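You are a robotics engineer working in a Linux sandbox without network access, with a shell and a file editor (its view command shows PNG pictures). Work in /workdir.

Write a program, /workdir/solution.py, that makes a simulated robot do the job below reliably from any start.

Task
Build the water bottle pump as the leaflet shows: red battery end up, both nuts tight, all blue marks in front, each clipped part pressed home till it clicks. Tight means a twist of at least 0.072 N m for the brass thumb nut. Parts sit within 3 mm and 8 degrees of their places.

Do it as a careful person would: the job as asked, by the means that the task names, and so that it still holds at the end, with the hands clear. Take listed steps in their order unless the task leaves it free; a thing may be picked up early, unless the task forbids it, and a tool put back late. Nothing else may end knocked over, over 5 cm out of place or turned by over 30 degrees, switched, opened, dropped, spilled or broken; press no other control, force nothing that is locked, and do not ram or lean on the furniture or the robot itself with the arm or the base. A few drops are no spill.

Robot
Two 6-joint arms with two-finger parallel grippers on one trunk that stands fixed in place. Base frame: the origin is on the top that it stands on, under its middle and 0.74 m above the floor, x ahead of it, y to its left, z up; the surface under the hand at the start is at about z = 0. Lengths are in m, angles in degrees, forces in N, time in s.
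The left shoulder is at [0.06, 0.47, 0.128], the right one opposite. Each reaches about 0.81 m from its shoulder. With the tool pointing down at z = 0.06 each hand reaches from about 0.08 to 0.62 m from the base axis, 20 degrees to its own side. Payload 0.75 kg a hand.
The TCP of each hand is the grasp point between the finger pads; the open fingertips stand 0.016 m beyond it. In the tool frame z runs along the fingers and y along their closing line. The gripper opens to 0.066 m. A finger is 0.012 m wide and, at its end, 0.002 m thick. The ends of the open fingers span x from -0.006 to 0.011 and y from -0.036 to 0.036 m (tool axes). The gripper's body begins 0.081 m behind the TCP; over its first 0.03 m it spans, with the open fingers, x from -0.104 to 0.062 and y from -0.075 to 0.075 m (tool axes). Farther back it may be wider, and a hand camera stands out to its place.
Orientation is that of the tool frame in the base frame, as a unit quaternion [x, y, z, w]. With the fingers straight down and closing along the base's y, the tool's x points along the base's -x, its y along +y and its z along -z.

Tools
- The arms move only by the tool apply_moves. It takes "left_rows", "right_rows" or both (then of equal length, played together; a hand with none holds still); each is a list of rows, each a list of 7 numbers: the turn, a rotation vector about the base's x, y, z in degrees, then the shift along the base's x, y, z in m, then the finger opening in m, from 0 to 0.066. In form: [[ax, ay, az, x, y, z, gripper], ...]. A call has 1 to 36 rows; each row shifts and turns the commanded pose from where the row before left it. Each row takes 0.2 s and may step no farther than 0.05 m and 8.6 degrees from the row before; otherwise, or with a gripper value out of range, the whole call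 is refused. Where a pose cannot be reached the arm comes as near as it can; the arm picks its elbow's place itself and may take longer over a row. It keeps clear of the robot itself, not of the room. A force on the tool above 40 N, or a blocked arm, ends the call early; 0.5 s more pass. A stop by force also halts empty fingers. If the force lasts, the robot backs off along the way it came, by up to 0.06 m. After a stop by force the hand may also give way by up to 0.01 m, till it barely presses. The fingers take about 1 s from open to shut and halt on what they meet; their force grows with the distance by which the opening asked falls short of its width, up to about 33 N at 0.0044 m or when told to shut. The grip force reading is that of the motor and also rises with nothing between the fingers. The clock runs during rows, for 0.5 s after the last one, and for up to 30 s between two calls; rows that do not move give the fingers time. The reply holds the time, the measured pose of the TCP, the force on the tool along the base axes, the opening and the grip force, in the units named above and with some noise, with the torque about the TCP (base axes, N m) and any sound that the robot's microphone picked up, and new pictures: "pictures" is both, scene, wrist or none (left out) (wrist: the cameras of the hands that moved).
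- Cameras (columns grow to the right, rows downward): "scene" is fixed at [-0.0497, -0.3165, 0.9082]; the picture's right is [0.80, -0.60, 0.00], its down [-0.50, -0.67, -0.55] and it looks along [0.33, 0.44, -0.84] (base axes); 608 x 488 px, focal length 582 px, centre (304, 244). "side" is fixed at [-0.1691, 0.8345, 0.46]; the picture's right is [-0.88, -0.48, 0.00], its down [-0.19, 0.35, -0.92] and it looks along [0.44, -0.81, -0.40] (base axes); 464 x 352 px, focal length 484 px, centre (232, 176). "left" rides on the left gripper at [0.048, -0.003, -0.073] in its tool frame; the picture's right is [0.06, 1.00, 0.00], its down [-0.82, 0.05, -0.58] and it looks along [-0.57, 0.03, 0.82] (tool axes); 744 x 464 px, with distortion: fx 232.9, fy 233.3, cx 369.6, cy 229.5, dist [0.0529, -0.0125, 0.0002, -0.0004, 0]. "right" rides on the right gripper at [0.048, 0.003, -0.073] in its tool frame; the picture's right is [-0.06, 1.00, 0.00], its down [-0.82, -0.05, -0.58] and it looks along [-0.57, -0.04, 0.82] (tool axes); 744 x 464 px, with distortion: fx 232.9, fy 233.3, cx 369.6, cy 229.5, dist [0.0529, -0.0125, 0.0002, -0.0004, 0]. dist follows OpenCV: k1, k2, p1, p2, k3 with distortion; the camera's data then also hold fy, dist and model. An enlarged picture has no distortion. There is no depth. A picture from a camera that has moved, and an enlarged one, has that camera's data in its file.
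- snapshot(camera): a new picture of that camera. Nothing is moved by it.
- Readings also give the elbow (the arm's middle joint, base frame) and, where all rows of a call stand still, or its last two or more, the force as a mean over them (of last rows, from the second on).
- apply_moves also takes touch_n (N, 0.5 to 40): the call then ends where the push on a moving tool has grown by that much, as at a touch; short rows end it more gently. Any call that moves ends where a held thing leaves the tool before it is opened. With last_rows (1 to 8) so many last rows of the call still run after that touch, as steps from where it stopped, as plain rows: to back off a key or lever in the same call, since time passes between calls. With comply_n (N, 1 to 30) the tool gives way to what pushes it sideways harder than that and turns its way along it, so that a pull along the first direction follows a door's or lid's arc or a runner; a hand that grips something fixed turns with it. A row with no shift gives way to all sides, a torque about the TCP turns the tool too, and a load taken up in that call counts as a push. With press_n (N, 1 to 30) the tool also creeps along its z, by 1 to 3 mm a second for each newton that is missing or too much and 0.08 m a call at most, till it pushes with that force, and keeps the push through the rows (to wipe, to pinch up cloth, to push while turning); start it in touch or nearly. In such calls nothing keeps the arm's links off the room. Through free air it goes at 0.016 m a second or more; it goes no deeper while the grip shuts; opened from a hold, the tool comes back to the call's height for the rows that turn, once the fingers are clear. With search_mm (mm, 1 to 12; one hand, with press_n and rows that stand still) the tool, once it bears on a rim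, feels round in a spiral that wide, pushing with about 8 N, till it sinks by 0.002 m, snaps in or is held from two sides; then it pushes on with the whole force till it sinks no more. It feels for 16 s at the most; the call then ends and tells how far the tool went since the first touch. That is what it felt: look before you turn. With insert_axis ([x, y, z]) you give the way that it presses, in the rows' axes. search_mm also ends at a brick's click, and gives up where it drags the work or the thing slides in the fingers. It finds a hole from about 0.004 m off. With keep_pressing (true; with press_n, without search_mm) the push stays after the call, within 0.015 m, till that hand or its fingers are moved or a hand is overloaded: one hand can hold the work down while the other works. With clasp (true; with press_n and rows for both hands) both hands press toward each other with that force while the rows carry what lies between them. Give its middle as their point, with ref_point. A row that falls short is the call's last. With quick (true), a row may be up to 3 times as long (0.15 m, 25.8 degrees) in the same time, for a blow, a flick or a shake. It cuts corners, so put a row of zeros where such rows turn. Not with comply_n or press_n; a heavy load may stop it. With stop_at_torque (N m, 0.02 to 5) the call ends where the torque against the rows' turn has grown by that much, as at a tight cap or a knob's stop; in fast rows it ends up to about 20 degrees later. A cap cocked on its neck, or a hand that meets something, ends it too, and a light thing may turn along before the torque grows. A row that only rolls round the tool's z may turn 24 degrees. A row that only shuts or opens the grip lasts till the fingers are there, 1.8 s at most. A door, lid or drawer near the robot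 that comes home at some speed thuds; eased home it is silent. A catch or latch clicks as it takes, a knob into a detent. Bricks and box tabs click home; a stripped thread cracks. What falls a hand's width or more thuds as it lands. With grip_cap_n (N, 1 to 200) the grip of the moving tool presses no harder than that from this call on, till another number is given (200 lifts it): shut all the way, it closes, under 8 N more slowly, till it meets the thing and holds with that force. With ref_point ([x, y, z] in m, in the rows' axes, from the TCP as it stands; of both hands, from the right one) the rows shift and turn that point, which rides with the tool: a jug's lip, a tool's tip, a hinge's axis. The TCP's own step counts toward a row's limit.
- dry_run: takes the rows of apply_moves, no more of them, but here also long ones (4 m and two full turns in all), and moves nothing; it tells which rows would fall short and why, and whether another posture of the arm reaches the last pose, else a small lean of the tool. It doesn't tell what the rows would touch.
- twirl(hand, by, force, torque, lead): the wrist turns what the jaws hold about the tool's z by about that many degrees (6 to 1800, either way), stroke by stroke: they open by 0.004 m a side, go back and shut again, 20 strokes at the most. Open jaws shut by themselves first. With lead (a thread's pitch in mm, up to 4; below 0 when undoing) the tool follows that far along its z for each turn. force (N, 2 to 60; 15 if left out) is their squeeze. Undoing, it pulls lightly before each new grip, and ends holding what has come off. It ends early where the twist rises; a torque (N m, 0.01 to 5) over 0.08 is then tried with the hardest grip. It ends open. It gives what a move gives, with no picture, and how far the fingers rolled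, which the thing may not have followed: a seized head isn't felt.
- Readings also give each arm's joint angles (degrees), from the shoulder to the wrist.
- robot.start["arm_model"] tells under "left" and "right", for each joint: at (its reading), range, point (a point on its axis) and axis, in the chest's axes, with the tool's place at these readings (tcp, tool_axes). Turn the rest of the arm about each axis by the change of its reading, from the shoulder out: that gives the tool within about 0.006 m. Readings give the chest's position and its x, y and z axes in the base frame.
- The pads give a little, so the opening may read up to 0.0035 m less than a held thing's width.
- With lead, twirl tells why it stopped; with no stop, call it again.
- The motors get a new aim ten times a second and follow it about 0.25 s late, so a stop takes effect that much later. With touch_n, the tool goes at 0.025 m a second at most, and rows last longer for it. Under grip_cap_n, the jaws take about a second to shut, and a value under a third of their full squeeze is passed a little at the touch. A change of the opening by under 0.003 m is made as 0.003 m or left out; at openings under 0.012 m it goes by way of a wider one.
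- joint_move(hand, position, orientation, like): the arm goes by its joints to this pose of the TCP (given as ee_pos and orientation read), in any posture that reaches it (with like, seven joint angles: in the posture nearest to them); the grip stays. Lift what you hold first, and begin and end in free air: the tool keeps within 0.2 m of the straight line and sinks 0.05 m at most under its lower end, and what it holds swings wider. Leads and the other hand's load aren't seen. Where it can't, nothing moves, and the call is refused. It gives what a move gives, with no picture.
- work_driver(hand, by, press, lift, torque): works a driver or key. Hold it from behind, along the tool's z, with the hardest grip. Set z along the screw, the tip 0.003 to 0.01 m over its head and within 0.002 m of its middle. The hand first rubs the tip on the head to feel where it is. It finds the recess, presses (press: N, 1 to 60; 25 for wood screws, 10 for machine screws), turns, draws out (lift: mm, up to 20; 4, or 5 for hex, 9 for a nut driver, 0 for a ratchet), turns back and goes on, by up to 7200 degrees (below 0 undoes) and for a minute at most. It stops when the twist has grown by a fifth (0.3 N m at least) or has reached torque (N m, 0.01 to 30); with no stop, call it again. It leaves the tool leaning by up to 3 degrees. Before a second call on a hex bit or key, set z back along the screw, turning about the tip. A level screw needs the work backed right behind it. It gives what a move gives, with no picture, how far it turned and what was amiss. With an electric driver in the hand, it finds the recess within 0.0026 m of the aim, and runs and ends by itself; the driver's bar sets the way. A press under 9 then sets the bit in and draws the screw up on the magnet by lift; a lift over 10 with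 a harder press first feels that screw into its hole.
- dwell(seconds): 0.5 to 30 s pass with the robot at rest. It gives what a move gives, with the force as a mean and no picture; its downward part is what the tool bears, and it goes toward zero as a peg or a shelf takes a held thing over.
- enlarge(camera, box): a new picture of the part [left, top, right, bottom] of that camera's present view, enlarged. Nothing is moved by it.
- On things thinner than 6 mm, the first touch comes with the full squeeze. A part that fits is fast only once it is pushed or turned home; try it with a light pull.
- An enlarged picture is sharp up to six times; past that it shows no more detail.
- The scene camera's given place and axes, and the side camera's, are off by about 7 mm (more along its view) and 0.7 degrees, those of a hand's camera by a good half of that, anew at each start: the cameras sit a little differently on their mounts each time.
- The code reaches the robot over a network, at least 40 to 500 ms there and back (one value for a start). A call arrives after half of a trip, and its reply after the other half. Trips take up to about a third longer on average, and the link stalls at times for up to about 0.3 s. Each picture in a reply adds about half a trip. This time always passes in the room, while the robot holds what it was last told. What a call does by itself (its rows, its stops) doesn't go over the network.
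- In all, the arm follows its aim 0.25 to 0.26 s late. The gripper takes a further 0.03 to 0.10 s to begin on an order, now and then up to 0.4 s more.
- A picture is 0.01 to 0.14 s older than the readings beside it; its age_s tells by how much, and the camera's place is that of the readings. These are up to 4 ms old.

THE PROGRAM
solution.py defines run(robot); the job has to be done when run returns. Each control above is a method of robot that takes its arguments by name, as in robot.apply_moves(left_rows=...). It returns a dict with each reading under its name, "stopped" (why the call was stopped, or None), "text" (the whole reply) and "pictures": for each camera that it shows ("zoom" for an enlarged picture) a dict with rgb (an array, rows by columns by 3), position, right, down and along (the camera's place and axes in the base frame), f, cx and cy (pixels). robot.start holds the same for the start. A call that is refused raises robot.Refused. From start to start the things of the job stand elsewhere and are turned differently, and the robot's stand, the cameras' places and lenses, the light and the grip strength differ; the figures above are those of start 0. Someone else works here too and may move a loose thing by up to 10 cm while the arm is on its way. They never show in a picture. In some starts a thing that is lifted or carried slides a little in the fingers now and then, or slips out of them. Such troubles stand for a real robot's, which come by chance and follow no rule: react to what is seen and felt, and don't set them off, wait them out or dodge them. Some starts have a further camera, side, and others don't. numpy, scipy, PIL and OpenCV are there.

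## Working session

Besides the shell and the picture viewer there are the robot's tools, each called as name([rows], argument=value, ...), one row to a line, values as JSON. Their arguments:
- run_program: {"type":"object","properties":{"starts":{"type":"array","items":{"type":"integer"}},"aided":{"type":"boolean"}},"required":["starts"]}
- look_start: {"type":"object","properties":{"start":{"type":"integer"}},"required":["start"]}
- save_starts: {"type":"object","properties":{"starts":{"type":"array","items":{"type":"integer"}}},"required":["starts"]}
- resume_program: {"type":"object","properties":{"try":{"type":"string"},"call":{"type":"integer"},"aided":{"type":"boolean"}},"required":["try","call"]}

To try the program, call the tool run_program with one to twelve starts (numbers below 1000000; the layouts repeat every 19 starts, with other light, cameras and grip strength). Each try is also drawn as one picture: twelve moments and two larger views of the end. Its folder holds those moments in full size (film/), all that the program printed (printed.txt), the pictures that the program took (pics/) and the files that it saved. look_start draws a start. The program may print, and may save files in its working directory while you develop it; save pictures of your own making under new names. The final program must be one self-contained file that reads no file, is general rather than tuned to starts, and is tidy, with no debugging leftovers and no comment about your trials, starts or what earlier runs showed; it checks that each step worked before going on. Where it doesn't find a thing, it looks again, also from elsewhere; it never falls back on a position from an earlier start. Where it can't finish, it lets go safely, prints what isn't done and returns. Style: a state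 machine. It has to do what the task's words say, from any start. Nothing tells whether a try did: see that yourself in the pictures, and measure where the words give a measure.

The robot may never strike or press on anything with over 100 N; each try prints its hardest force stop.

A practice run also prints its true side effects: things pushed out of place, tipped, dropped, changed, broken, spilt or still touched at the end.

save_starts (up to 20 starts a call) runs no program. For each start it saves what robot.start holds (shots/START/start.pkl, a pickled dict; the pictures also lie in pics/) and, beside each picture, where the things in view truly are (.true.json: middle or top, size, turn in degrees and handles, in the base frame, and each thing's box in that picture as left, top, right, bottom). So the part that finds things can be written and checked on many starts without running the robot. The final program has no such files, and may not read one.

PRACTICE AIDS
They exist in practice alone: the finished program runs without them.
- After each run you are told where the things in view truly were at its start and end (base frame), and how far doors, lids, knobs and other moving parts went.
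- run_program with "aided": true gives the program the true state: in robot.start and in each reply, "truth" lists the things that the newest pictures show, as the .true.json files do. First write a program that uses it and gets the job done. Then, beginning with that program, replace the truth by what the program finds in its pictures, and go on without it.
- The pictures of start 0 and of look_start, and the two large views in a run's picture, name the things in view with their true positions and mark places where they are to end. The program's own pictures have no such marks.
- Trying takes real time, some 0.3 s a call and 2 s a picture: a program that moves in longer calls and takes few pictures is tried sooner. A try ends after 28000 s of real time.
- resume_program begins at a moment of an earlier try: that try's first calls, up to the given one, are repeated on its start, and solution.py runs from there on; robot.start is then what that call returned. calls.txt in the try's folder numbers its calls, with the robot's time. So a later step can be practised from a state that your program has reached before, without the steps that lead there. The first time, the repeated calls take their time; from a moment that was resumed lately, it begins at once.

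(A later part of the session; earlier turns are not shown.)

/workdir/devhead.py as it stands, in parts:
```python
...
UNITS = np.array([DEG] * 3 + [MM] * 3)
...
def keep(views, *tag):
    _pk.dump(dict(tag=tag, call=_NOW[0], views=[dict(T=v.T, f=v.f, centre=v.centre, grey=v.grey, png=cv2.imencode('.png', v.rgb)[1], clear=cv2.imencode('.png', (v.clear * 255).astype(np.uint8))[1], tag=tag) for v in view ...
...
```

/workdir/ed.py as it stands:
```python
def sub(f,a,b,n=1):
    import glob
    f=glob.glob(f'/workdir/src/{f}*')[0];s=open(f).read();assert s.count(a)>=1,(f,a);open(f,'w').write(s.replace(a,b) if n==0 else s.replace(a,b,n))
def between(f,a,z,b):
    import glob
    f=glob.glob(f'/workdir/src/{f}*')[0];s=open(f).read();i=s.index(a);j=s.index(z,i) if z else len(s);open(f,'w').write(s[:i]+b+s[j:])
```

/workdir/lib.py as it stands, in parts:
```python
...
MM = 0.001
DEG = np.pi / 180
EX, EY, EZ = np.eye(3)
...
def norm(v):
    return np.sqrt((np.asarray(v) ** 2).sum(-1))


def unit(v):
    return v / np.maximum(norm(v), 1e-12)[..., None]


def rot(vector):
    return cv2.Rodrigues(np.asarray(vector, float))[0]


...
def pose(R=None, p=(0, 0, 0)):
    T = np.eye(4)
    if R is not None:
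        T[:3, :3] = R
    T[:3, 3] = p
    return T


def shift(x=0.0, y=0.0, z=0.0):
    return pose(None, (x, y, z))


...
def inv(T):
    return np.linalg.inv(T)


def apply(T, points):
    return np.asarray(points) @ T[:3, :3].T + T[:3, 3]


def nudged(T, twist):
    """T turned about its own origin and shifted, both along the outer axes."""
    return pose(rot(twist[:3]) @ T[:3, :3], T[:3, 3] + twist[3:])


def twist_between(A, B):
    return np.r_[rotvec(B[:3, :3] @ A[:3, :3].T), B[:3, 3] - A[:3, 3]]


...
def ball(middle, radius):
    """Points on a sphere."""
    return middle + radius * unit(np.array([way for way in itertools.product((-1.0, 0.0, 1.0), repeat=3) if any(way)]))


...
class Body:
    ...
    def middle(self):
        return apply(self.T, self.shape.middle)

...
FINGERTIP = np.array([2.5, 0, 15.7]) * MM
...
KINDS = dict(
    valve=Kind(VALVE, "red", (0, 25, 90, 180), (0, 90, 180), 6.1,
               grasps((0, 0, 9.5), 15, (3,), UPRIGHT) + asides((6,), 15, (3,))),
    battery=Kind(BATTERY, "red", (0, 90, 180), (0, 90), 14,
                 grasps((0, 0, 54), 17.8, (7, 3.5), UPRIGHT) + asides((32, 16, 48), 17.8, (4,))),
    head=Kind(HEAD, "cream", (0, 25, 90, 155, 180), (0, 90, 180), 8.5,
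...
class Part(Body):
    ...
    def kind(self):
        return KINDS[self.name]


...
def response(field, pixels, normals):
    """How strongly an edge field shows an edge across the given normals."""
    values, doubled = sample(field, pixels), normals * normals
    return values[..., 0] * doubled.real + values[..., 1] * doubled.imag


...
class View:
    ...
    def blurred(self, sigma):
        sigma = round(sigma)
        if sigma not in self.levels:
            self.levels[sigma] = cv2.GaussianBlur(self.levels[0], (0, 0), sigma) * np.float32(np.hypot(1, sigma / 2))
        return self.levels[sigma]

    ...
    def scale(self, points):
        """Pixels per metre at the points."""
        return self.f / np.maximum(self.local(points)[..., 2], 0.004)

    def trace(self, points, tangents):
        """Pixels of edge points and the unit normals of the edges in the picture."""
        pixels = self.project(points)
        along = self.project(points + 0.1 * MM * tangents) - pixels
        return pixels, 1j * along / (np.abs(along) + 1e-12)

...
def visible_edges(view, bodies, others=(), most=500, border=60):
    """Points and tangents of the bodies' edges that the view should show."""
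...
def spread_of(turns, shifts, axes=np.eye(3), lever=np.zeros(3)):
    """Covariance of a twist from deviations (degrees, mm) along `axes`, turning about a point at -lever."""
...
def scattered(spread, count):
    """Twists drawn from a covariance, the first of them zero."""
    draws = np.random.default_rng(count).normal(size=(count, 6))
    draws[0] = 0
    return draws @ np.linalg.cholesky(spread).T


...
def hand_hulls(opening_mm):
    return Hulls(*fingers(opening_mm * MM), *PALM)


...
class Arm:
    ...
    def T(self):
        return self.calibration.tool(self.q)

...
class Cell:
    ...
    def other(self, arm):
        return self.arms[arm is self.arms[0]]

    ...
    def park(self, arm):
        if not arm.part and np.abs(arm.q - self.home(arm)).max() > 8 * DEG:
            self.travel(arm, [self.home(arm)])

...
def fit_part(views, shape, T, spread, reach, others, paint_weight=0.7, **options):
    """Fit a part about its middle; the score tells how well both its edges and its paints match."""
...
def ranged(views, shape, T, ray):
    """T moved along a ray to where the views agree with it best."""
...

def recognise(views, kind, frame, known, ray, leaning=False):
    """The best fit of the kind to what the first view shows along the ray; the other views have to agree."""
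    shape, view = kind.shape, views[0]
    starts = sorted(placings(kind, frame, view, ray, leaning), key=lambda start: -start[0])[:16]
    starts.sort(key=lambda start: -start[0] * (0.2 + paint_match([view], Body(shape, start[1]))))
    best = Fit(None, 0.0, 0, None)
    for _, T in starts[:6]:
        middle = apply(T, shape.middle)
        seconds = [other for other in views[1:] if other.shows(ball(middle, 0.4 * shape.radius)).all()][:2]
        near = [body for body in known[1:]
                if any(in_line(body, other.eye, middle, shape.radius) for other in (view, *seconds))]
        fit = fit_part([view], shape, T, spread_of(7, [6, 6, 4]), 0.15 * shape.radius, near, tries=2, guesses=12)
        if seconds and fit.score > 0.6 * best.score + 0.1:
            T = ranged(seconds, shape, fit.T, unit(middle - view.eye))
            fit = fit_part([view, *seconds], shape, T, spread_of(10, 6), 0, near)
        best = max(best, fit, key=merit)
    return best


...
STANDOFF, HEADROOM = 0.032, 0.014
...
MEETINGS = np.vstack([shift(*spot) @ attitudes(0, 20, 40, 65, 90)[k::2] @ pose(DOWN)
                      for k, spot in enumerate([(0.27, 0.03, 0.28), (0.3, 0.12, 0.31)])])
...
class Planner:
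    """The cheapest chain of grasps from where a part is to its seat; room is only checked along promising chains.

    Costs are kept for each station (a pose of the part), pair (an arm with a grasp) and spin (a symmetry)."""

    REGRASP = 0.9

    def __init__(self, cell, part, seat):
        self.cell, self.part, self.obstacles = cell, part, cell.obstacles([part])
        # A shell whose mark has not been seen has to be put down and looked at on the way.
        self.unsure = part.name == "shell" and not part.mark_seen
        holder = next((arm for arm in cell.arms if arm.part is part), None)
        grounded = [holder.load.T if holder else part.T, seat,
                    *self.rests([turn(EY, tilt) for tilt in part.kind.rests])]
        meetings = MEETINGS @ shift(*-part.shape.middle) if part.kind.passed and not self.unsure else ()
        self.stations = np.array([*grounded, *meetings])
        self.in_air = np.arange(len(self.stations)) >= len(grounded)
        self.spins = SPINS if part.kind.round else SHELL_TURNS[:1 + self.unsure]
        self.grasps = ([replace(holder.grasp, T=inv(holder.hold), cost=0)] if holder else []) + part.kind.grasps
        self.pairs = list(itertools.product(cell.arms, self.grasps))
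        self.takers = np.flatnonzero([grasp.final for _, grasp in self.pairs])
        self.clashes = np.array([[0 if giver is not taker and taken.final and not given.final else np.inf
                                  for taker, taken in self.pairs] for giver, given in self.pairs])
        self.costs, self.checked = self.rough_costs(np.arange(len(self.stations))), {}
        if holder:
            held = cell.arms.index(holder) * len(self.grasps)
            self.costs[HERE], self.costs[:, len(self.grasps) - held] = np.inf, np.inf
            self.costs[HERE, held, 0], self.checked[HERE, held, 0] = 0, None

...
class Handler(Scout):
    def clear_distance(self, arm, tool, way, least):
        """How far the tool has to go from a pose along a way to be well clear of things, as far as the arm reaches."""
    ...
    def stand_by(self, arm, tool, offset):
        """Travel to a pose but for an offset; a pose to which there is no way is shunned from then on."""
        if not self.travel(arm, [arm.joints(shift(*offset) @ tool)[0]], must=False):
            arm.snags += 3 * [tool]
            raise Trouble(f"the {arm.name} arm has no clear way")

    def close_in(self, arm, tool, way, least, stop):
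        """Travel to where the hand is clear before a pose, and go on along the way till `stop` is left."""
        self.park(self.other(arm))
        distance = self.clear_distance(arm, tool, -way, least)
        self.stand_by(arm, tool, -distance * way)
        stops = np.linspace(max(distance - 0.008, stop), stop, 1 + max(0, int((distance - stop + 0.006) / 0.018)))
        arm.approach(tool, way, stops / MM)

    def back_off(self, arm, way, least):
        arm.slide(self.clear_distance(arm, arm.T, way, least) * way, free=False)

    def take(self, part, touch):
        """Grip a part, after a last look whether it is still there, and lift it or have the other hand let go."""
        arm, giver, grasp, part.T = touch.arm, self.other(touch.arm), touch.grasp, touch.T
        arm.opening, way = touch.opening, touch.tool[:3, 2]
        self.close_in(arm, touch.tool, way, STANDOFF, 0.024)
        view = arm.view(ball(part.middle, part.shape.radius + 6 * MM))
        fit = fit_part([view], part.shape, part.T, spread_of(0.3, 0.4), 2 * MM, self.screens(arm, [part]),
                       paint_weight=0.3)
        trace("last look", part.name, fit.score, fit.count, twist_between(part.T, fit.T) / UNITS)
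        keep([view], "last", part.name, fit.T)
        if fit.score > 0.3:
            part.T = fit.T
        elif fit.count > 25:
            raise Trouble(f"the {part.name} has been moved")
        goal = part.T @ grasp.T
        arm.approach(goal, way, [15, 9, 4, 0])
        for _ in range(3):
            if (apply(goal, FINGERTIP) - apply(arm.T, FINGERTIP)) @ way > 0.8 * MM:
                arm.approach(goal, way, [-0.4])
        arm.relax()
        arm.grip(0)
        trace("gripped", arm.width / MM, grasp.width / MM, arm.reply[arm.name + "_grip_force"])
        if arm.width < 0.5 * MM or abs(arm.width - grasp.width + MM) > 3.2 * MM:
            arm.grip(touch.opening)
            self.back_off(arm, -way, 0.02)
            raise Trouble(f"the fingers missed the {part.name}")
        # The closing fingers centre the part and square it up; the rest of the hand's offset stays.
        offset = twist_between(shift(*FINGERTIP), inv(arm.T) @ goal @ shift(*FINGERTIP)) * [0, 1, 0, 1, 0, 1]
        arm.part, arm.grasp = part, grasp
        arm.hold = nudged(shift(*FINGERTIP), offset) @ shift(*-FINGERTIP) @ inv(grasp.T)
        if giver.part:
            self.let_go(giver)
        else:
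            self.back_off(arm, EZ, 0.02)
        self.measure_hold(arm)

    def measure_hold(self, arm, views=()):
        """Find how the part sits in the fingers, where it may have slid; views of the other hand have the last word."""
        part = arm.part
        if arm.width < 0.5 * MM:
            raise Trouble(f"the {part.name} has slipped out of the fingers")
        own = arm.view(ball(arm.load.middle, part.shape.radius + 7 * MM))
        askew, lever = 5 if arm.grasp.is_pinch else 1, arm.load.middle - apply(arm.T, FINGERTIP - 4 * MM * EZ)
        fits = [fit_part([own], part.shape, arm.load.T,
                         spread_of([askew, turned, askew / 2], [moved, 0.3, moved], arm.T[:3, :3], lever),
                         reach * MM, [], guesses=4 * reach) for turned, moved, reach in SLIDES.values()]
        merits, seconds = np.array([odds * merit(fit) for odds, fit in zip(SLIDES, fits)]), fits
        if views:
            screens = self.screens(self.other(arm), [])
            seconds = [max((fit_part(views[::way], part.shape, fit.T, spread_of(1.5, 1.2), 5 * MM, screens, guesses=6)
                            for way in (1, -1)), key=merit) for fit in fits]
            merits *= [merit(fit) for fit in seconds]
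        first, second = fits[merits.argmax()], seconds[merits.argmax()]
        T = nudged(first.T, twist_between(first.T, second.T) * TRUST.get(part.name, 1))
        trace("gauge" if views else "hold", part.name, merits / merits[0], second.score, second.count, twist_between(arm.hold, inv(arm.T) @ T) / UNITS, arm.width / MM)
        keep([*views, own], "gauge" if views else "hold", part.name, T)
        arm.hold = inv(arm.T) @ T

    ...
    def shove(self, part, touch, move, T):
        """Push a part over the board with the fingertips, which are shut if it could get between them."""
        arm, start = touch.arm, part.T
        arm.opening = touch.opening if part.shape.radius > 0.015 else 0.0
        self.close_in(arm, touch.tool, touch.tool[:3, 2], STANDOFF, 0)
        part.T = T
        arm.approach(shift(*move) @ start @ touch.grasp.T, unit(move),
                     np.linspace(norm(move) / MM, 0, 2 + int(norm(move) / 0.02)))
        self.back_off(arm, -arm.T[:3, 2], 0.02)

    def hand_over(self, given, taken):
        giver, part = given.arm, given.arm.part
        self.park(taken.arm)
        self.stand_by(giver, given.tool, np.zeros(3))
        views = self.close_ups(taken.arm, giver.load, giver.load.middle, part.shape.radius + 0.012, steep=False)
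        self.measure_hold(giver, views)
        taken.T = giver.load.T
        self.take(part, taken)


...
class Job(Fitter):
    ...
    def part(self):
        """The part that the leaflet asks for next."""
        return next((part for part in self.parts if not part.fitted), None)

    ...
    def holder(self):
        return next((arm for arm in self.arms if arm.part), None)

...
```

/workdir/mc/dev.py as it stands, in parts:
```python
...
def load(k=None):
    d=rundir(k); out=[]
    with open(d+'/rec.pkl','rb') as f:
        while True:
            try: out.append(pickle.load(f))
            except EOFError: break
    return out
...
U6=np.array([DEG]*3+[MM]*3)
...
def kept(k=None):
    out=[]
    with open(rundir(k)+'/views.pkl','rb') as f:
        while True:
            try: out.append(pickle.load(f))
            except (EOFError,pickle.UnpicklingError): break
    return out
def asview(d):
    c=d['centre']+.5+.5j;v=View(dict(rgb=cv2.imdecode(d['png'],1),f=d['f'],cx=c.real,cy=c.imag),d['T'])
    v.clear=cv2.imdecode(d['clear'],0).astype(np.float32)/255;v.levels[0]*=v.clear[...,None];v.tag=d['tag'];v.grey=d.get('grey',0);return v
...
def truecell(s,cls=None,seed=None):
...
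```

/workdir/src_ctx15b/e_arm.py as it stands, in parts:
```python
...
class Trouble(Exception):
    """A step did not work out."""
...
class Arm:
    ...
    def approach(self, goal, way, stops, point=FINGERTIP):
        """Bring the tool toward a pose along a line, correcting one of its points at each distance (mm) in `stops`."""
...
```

```bash
cd /workdir && export OMP_NUM_THREADS=1 OPENBLAS_NUM_THREADS=1; cat > t51.py <<'EOF'
from dev import *
import time
c=truecell(1);rng=np.random.default_rng(0)
if not os.path.exists('/tmp/gcases.pkl'):
    cases=[]
    for r in ['44:92','45:102','47:114','48:121','51:140','54:159','55:168','55:171','54:156','55:172']:
        K=[k for k in kept(r) if k['tag'][0]=='gauge']
        cases+=[(r,[k for k in K if k['tag'][1]=='spout'][0])]
        if r=='55:172': cases+=[(r,k) for k in K if k['tag'][1]=='shell']
    pickle.dump(cases,open('/tmp/gcases.pkl','wb'))
cases=pickle.load(open('/tmp/gcases.pkl','rb'))
def wide(views,shape,T,lever,screens):
    fit=max((fit_part(views[k:]+views[:k],shape,T,spread_of(15,3,lever=lever),0.4*shape.radius,screens,guesses=150,tries=6) for k in range(3)),key=merit)
    return fit
def wide2(views,shape,T,lever,screens):
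    sp=spread_of(15,3,lever=lever)
    rough=[fit_part([v],shape,T,sp,0.4*shape.radius,screens,guesses=150,tries=4) for v in views]
    return max((fit_part(views,shape,ranged(views,shape,f.T,unit(apply(f.T,shape.middle)-v.eye)),spread_of(6,4),0,screens) for f,v in zip(rough,views)),key=merit)
def wide3(views,shape,T,lever,screens):
    pivot=shift(*apply(T,shape.middle)-lever);best=None
    for turned,moved,blur in ((15,2,2.0),(5,1.5,1.0)):
        moves=np.array([nudged(pivot,t) for t in scattered(spread_of(turned,moved),1500)])@inv(pivot);sc=0
        for v in views:
            p,t=visible_edges(v,[Body(shape,T)],screens,most=60,border=300)
            R=moves[:,:3,:3].swapaxes(1,2)
            sc=sc+response(v.blurred(blur*MM*v.scale(T[:3,3])),*v.trace(p@R+moves[:,None,:3,3],t@R)).mean(1)
        Ts=moves[np.argsort(-sc)[:4]]@T;T=Ts[0]
    return max((fit_part(views,shape,T,spread_of(4,2),0,screens) for T in Ts),key=merit)
fn=globals()[sys.argv[1]]
for r,k in cases:
    views=[asview(v) for v in k['views']];shape=KINDS[k['tag'][1]].shape;T0=k['tag'][2]
    tool=views[2].T@inv(c.arms[1].calibration.drawn_mount);tip=apply(tool,FINGERTIP-4*MM*EZ)
    screens=[Body(hand_hulls(7),tool@shift(z=-1*MM))][:0]
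    out=[];t0=time.time()
    for a in (10,15,20,20,30,30):
        ax=unit(rng.normal(size=3));T=shift(*tip+rng.normal(size=3)*1.5*MM)@pose(rot(ax*a*DEG))@shift(*-tip)@T0
        f=fn(views,shape,T,apply(T,shape.middle)-tip,screens);e=twist_between(T0,f.T)/U6
        out.append(f'{f.score:.2f}/{norm(e[:3]):.0f}')
    print(r,k['tag'][1],k['call'],out,round((time.time()-t0)/6,1))
EOF
python3 t51.py wide; (python3 t51.py wide2 > /tmp/w2.txt &  python3 t51.py wide3; wait; cat /tmp/w2.txt)
```

```text
44:92 spout 850 ['0.55/1', '0.55/0', '0.47/4', '0.42/7', '0.47/4', '0.45/3'] 0.8
45:102 spout 755 ['0.60/1', '0.60/1', '0.60/1', '0.45/2', '0.40/6', '0.60/1'] 0.8
47:114 spout 865 ['0.62/0', '0.62/1', '0.54/7', '0.53/8', '0.36/7', '0.54/2'] 0.8
48:121 spout 743 ['0.59/1', '0.62/0', '0.37/6', '0.57/1', '0.53/4', '0.61/0'] 0.8
51:140 spout 753 ['0.46/4', '0.56/8', '0.66/1', '0.58/2', '0.64/0', '0.57/3'] 0.8
54:159 spout 760 ['0.62/0', '0.62/0', '0.61/0', '0.51/3', '0.62/1', '0.51/3'] 0.8
55:168 spout 829 ['0.58/1', '0.57/1', '0.58/1', '0.47/6', '0.47/6', '0.57/1'] 0.8
55:171 spout 769 ['0.62/0', '0.62/0', '0.48/4', '0.62/1', '0.32/23', '0.45/3'] 0.7
54:156 spout 825 ['0.36/4', '0.43/4', '0.46/2', '0.45/2', '0.32/9', '0.34/8'] 0.7
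55:172 spout 836 ['0.42/1', '0.49/1', '0.49/1', '0.49/0', '0.28/9', '0.29/11'] 0.7
55:172 shell 685 ['0.20/10', '0.30/7', '0.19/13', '0.18/11', '0.22/17', '0.20/8'] 0.6
55:172 shell 700 ['0.51/8', '0.28/6', '0.23/7', '0.21/7', '0.20/13', '0.15/22'] 0.7
55:172 shell 715 ['0.60/0', '0.59/0', '0.28/7', '0.31/4', '0.17/12', '0.18/8'] 0.6
55:172 shell 736 ['0.55/1', '0.50/4', '0.55/1', '0.56/0', '0.40/6', '0.40/29'] 0.6
44:92 spout 850 ['0.56/1', '0.55/1', '0.50/1', '0.55/1', '0.55/1', '0.55/1'] 0.4
45:102 spout 755 ['0.60/1', '0.57/0', '0.60/1', '0.60/1', '0.60/1', '0.60/1'] 0.4
47:114 spout 865 ['0.62/0', '0.62/0', '0.62/0', '0.63/0', '0.63/0', '0.62/0'] 0.3
48:121 spout 743 ['0.62/0', '0.62/0', '0.62/1', '0.62/0', '0.62/0', '0.62/0'] 0.3
51:140 spout 753 ['0.66/1', '0.65/1', '0.66/1', '0.66/1', '0.66/1', '0.51/5'] 0.3
54:159 spout 760 ['0.62/0', '0.62/0', '0.54/4', '0.62/0', '0.62/0', '0.62/0'] 0.3
55:168 spout 829 ['0.58/1', '0.58/1', '0.58/1', '0.58/1', '0.58/1', '0.58/1'] 0.4
55:171 spout 769 ['0.62/0', '0.62/0', '0.62/0', '0.62/1', '0.62/0', '0.62/0'] 0.3
54:156 spout 825 ['0.48/2', '0.53/3', '0.50/3', '0.53/3', '0.44/4', '0.53/3'] 0.3
55:172 spout 836 ['0.49/1', '0.50/0', '0.49/1', '0.49/1', '0.49/1', '0.49/1'] 0.3
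55:172 shell 685 ['0.17/21', '0.14/15', '0.16/28', '0.17/16', '0.15/15', '0.11/28'] 0.2
55:172 shell 700 ['0.50/8', '0.36/7', '0.19/3', '0.17/5', '0.14/12', '0.22/4'] 0.2
55:172 shell 715 ['0.61/0', '0.61/0', '0.60/0', '0.61/0', '0.61/0', '0.61/0'] 0.2
55:172 shell 736 ['0.57/1', '0.56/1', '0.57/1', '0.56/1', '0.56/0', '0.56/1'] 0.2
44:92 spout 850 ['0.55/1', '0.55/1', '0.55/1', '0.55/1', '0.55/1', '0.55/1'] 1.1
45:102 spout 755 ['0.60/1', '0.60/1', '0.60/1', '0.60/1', '0.54/1', '0.60/1'] 1.0
47:114 spout 865 ['0.62/0', '0.62/0', '0.62/0', '0.62/0', '0.53/7', '0.62/0'] 1.0
48:121 spout 743 ['0.61/0', '0.62/0', '0.62/0', '0.62/0', '0.61/0', '0.62/0'] 0.9
51:140 spout 753 ['0.66/1', '0.66/1', '0.66/1', '0.66/1', '0.66/1', '0.66/1'] 0.8
54:159 spout 760 ['0.62/0', '0.62/0', '0.62/0', '0.62/0', '0.62/0', '0.62/0'] 0.8
55:168 spout 829 ['0.58/1', '0.58/1', '0.58/1', '0.58/1', '0.58/1', '0.58/1'] 0.8
55:171 spout 769 ['0.62/0', '0.62/0', '0.62/0', '0.62/0', '0.39/9', '0.62/0'] 0.8
54:156 spout 825 ['0.53/3', '0.53/3', '0.52/3', '0.53/3', '0.53/3', '0.35/5'] 0.8
55:172 spout 836 ['0.49/1', '0.49/1', '0.49/1', '0.49/1', '0.33/9', '0.35/7'] 0.7
55:172 shell 685 ['0.60/1', '0.60/1', '0.23/4', '0.26/3', '0.56/1', '0.24/6'] 0.6
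55:172 shell 700 ['0.51/8', '0.35/7', '0.40/8', '0.51/8', '0.22/11', '0.15/7'] 0.6
55:172 shell 715 ['0.61/0', '0.61/0', '0.39/2', '0.61/0', '0.20/7', '0.20/7'] 0.6
55:172 shell 736 ['0.56/1', '0.56/1', '0.55/0', '0.56/1', '0.57/1', '0.45/14'] 0.6
```

```bash
cd /workdir && cat ed.py; grep -n "self.snags\|self.part, \|self.grasp" src/e_arm.py; sed -n '/^class Arm/,/def read/p' src/e_arm.py | head -60; sed -n '/def approach/,/def relax/p' src/e_arm.py | head -50
```

```text
def sub(f,a,b,n=1):
    import glob
    f=glob.glob(f'/workdir/src/{f}*')[0];s=open(f).read();assert s.count(a)>=1,(f,a);open(f,'w').write(s.replace(a,b) if n==0 else s.replace(a,b,n))
def between(f,a,z,b):
    import glob
    f=glob.glob(f'/workdir/src/{f}*')[0];s=open(f).read();i=s.index(a);j=s.index(z,i) if z else len(s);open(f,'w').write(s[:i]+b+s[j:])
107:        self.remainder, self.trim, self.lessons, self.snags = np.zeros(6), np.zeros(6), 0, []
108:        self.part, self.hold, self.grasp = None, None, None
151:        aparts = [(((tools - snag) / [0.5, 0.5, 0.5, 0.06]) ** 2).sum(-2) for snag in self.snags]
class Arm:
    SAG = np.array([0, 2.4, 2.3, 5, 2, 0]) * DEG
    FRICTION = np.array([0.31, 0.1, 0.1, 0.2, 0.17, 0.25]) * DEG
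    LOAD_FRICTION = np.array([0, 1.3, 1.4, 0, 0, 0]) * DEG
    STIFFNESS = np.array([150, 320, 300, 25, 75, 20])

    def __init__(self, robot, name):
        start = robot.start
        self.robot, self.name = robot, name
        self.chain = Chain(start["arm_model"][name], np.array(start["chest position"]))
        self.lens, self.grey, self.heard = start["pictures"][name], 0.0, ""
        self.note(start)
        self.calibration = Calibration(self.chain, inv(self.chain.forward(self.q)) @ camera_pose(self.lens))
        self.aim, self.goal, self.astray, self.opening, self.rows = self.q, self.q, True, WIDE_OPEN, []
        self.remainder, self.trim, self.lessons, self.snags = np.zeros(6), np.zeros(6), 0, []
        self.part, self.hold, self.grasp = None, None, None

    def note(self, reply):
        R = Rotation.from_quat(reply[self.name + "_orientation"]).as_matrix()
        self.q = self.chain.inverse(pose(R, reply[self.name + "_ee_pos"]))
        self.width, self.force, self.torque = (np.array(reply[f"{self.name}_{key}"])[()]
                                               for key in ("grip_width", "contact_force", "ft_torque"))
        self.reply = reply
        self.heard += reply.get("heard", "")

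    @property
    def T(self):
        return self.calibration.tool(self.q)

    @property
    def camera(self):
        return self.T @ self.calibration.mount

    @property
    def hand(self):
        return Body(hand_hulls(round(self.width / MM)), self.T)

    @property
    def clicked(self):
        return "snap" in self.heard or "click" in self.heard

    @property
    def load(self):
        return Body(self.part.shape, self.T @ self.hold)

    def forearm(self, q):
        """Points along the forearm's axis."""
        points = apply(self.calibration.stand, self.chain.links(q + self.calibration.zeros)[1])
        return np.linspace(points[2], points[3], 8)

    def joints(self, T):
        """The readings at which the tool has the pose (or poses) T, and the room that the joints have there."""
        q = self.chain.inverse(inv(self.calibration.stand) @ T)
        read = q - self.calibration.zeros
        return read, np.minimum(self.chain.room(read), q[..., 2] - self.chain.crook - 6 * DEG)

    def snag_costs(self, tools):
        """What speaks against tool poses like those at which the arm has had trouble."""
        aparts = [(((tools - snag) / [0.5, 0.5, 0.5, 0.06]) ** 2).sum(-2) for snag in self.snags]
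        return sum(0.6 * np.exp(-apart.sum(-1)) + 0.2 * np.exp(-apart[..., 3]) for apart in aparts)
    def approach(self, goal, way, stops, point=FINGERTIP):
        """Bring the tool toward a pose along a line, correcting one of its points at each distance (mm) in `stops`."""
        for left in np.array(stops) * MM:
            miss = apply(goal, point) - left * way - apply(self.T, point)
            askew = twist_between(self.T, goal)[:3]
            askew *= self.lessons == 1 and norm(askew) > 0.7 * DEG
            self.slide(way * (miss @ way), first=np.r_[askew, miss - way * (miss @ way)], point=point)
            trace("  approach", left / MM, (apply(self.T, point) - apply(goal, point) + left * way) / MM, twist_between(goal, self.T)[:3] / DEG, self.force)
            miss = apply(goal, point) - left * way - apply(self.T, point)
            if self.lessons > 1 and norm(miss - way * min(miss @ way, 0)) > 7 * MM:
                raise Trouble(f"the {self.name} hand has met something")

    def bear_down(self, T, force):
        """Push the fingertips down with a force, at the height that they have, over their place in the pose T."""
        T = shift(z=(apply(self.T, FINGERTIP) - apply(T, FINGERTIP))[2]) @ T
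        q = self.joints(T)[0]
        J = carry_twist(T[:3, :3] @ FINGERTIP) @ self.chain.jacobian(q + self.calibration.zeros)
        give = -force * J[5] / self.STIFFNESS
        self.send(list(np.linspace(self.aim, self.aim_for(q, np.tanh(give / self.play(q)[1])) + give, 4)[1:]))

    def nudge(self, move):
        """Begin the next move by drawing the fingertips a little aside; it takes a roll to shake them there."""
        J = (carry_twist(self.T[:3, :3] @ FINGERTIP) @ self.chain.jacobian(self.q + self.calibration.zeros))[3:]
        give = (J / self.STIFFNESS * [0, 1, 1, 1, 1, 0]).T
        self.queue([self.aim + give @ np.linalg.solve(J @ give, move)])

    def relax(self):
```

```bash
cd /workdir && python3 - <<'EOF'
from ed import *
between('i_','    def close_in(','    def back_off','''    def glance(self, arm, part, reach, least):
        """The pose of a part that the hand is closing in on; a fit that scores under `least` means that it is gone."""
        view = arm.view(ball(part.middle, part.shape.radius + 6 * MM))
        fit = fit_part([view], part.shape, part.T, spread_of(0.3, 0.4), reach, self.screens(arm, [part]),
                       paint_weight=0.3)
        trace("last look" if least > 0.2 else "glance", part.name, fit.score, fit.count, twist_between(part.T, fit.T) / UNITS)
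        keep([view], "last" if least > 0.2 else "glance", part.name, fit.T)
        if fit.score < least and fit.count > 25:
            raise Trouble(f"the {part.name} has been moved")
        return part.T if fit.score < least else fit.T

    def close_in(self, arm, tool, way, least, stop, watched=None):
        """Travel to where the hand is clear before a pose, and go on along the way till `stop` is left."""
        self.park(self.other(arm))
        distance = self.clear_distance(arm, tool, -way, least)
        self.stand_by(arm, tool, -distance * way)
        for left in np.linspace(max(distance - 0.008, stop), stop, 1 + max(0, int((distance - stop + 0.006) / 0.018))):
            if watched and left < 0.05:
                self.glance(arm, watched, 4 * MM, 0.17)
            arm.approach(tool, way, [left / MM])

''')
between('i_','        self.close_in(arm, touch.tool, way, STANDOFF, 0.024)','        goal = part.T @ grasp.T','''        self.close_in(arm, touch.tool, way, STANDOFF, 0.024, part)
        part.T = self.glance(arm, part, 2 * MM, 0.3)
''')
sub('i_','touch.tool[:3, 2], STANDOFF, 0)','touch.tool[:3, 2], STANDOFF, 0, part)')
sub('i_','        arm.part, arm.grasp = part, grasp\n','        arm.part, arm.grasp, arm.offers = part, grasp, 0\n')
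sub('i_','''        giver, part = given.arm, given.arm.part
''','''        giver, part = given.arm, given.arm.part
        giver.offers += 1
''')
sub('i_','''        trace("gauge" if views''','''        if views and second.score < 0.4 and not part.kind.round:
            swung = fit_swung([*views, own], part.shape, arm.load.T, lever, screens)
            trace("swung", swung.score, twist_between(T, swung.T) / UNITS)
            T = swung.T if swung.score > 1.2 * second.score else T
        trace("gauge" if views''')
sub('e_','self.part, self.hold, self.grasp = None, None, None','self.part, self.hold, self.grasp, self.offers = None, None, None, 0')
sub('h_','''        meetings = MEETINGS @ shift(*-part.shape.middle) if part.kind.passed and not self.unsure else ()
''','''        passable = part.kind.passed and not self.unsure and not (holder and holder.offers == self.OFFERS)
        meetings = MEETINGS @ shift(*-part.shape.middle) if passable else ()
''')
sub('h_','''    REGRASP = 0.9
''','''    # The cost of a new grasp, and how often a hand offers its part to the other before it puts the part down instead.
    REGRASP, OFFERS = 0.9, 3
''')
sub('g_','''def recognise(''','''def fit_swung(views, shape, T, lever, others):
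    """Fit a part that may have swung far about a point at -lever from its middle."""
    fits = []
    for view in views:
        rough = fit_part([view], shape, T, spread_of(15, 3, lever=lever), 0.4 * shape.radius, others,
                         tries=4, guesses=150).T
        rough = ranged(views, shape, rough, unit(apply(rough, shape.middle) - view.eye))
        fits.append(fit_part(views, shape, rough, spread_of(6, 4), 0, others))
    return max(fits, key=merit)


def recognise(''')
EOF
sed -n '/def slide/,/def approach/p' src/e_arm.py; cat mk.sh; cat exp/all.py; cat exp/drop.py; cat go.sh
```

```text
    def slide(self, move, speed=0.08, first=np.zeros(6), point=FINGERTIP, free=True):
        """Move a point of the tool by the twist `first` at once and then by `move` in a straight line."""
        T, q, aims = nudged(self.chain.forward(self.aim), first * [1, 1, 1, 0, 0, 0]), self.q, []
        aim, start = self.chain.inverse(T), apply(self.T, point) + first[3:]
        for mark in [*paced(norm(move), speed), norm(move)]:
            (sag, friction), tool = self.play(q), self.calibration.tool(q)
            J = (carry_twist(tool[:3, :3] @ point) @ self.chain.jacobian(q + self.calibration.zeros))[3:]
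            steer = inv(self.chain.jacobian(aim))[:, 3:]
            wanted, across = start + mark * unit(move) - apply(tool, point), unit(J[:, 0])
            lead = np.zeros(3)
            if abs(wanted @ across) < 0.25 * MM:
                wanted -= across * (wanted @ across)
                lead = across * (q - sag - aim)[0] / (steer[0] @ across)
            for _ in range(200):
                rest = aim + steer @ lead + sag
                miss = wanted - J @ (np.clip(q, rest - friction, rest + friction) - q)
                if norm(miss) < 0.15 * MM:
                    break
                lead += 0.5 * miss
                if norm(lead) > 0.1:
                    raise Trouble(f"the {self.name} arm is at the end of its reach")
            T = shift(*lead) @ T
            aim = self.chain.inverse(T)
            q = np.clip(q, aim + sag - friction, aim + sag + friction)
            aims.append(aim)
        self.send(aims)
        if free:
            self.lessons += 1
            self.trim += (self.q - q) / min(self.lessons + 0.3, 3)

    def approach(self, goal, way, stops, point=FINGERTIP):
#!/bin/bash
# mk.sh exp/x.py : library + dev helpers + experiment
cd /workdir; cat src/*.py devhead.py "$@" > solution.py; python3 -m py_compile solution.py; cat src/*.py > lib.py
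@guarded
def run(robot):
    job = Job(Rec(robot))
    job.work(job.getting_ready)
class Dropper:
    """Test harness: opens the fingers in mid-travel now and then."""
    ODDS = dict(motor=.9, nut=.5, spacer=.3, battery=.4, key=.4, head=.3, valve=.3, ring=.3, spout=.2)
    def __init__(s, r):
        s.r = r; s.job = None
        s.rng = np.random.default_rng(int(r.start['pictures']['scene']['rgb'].astype(int).sum()))
        s.todo = {}
    def __getattr__(s, name): return getattr(s.r, name)
    def apply_moves(s, **kw):
        arm = s.job and s.job.holder
        key = arm and arm.name + '_rows'
        if arm and key in kw and len(kw[key]) >= 8 and _sys._getframe(2).f_code.co_name == 'follow':
            i = s.job.parts.index(arm.part)
            s.todo.setdefault(i, int(s.rng.random() < s.ODDS.get(arm.part.name, 0)) + (arm.part.name == 'motor'))
            if s.todo[i] and s.rng.random() < .7:
                s.todo[i] -= 1
                k = int(s.rng.integers(2, len(kw[key]) - 1)); w = float(min(arm.width + .01, .066))
                log('DROP', arm.part.name, k, len(kw[key]))
                s.r.apply_moves(**{key: kw[key][:k - 1] + [row[:6] + [w] for row in kw[key][k - 1:k + 1]] + [[0] * 6 + [w]]})
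                r = s.r.apply_moves(**{key: [[0] * 6 + [0.0]]})
                return dict(r, stopped='(test) the held thing left the tool')
        return s.r.apply_moves(**kw)
@guarded
def run(robot):
    r = Dropper(Rec(robot))
    job = r.job = Job(r)
    job.work(job.getting_ready)
#!/bin/bash
# go.sh RUN CALL 'python statement' [exp files]
cd /workdir; d=$(python3 -c "from dev import rundir;print(rundir('$1'))")
cat > exp/go.py <<EOF
@guarded
def run(robot):
    c=restore(${CLS:-Job},Rec(robot),'$d/ck_$2.pkl')
    $3
EOF
shift 3; ./mk.sh "$@" exp/go.py; echo $d; date
```

```bash
cd /workdir && ./mk.sh exp/all.py && cp -r src src_ctx16a
```

```text
(no output)
```

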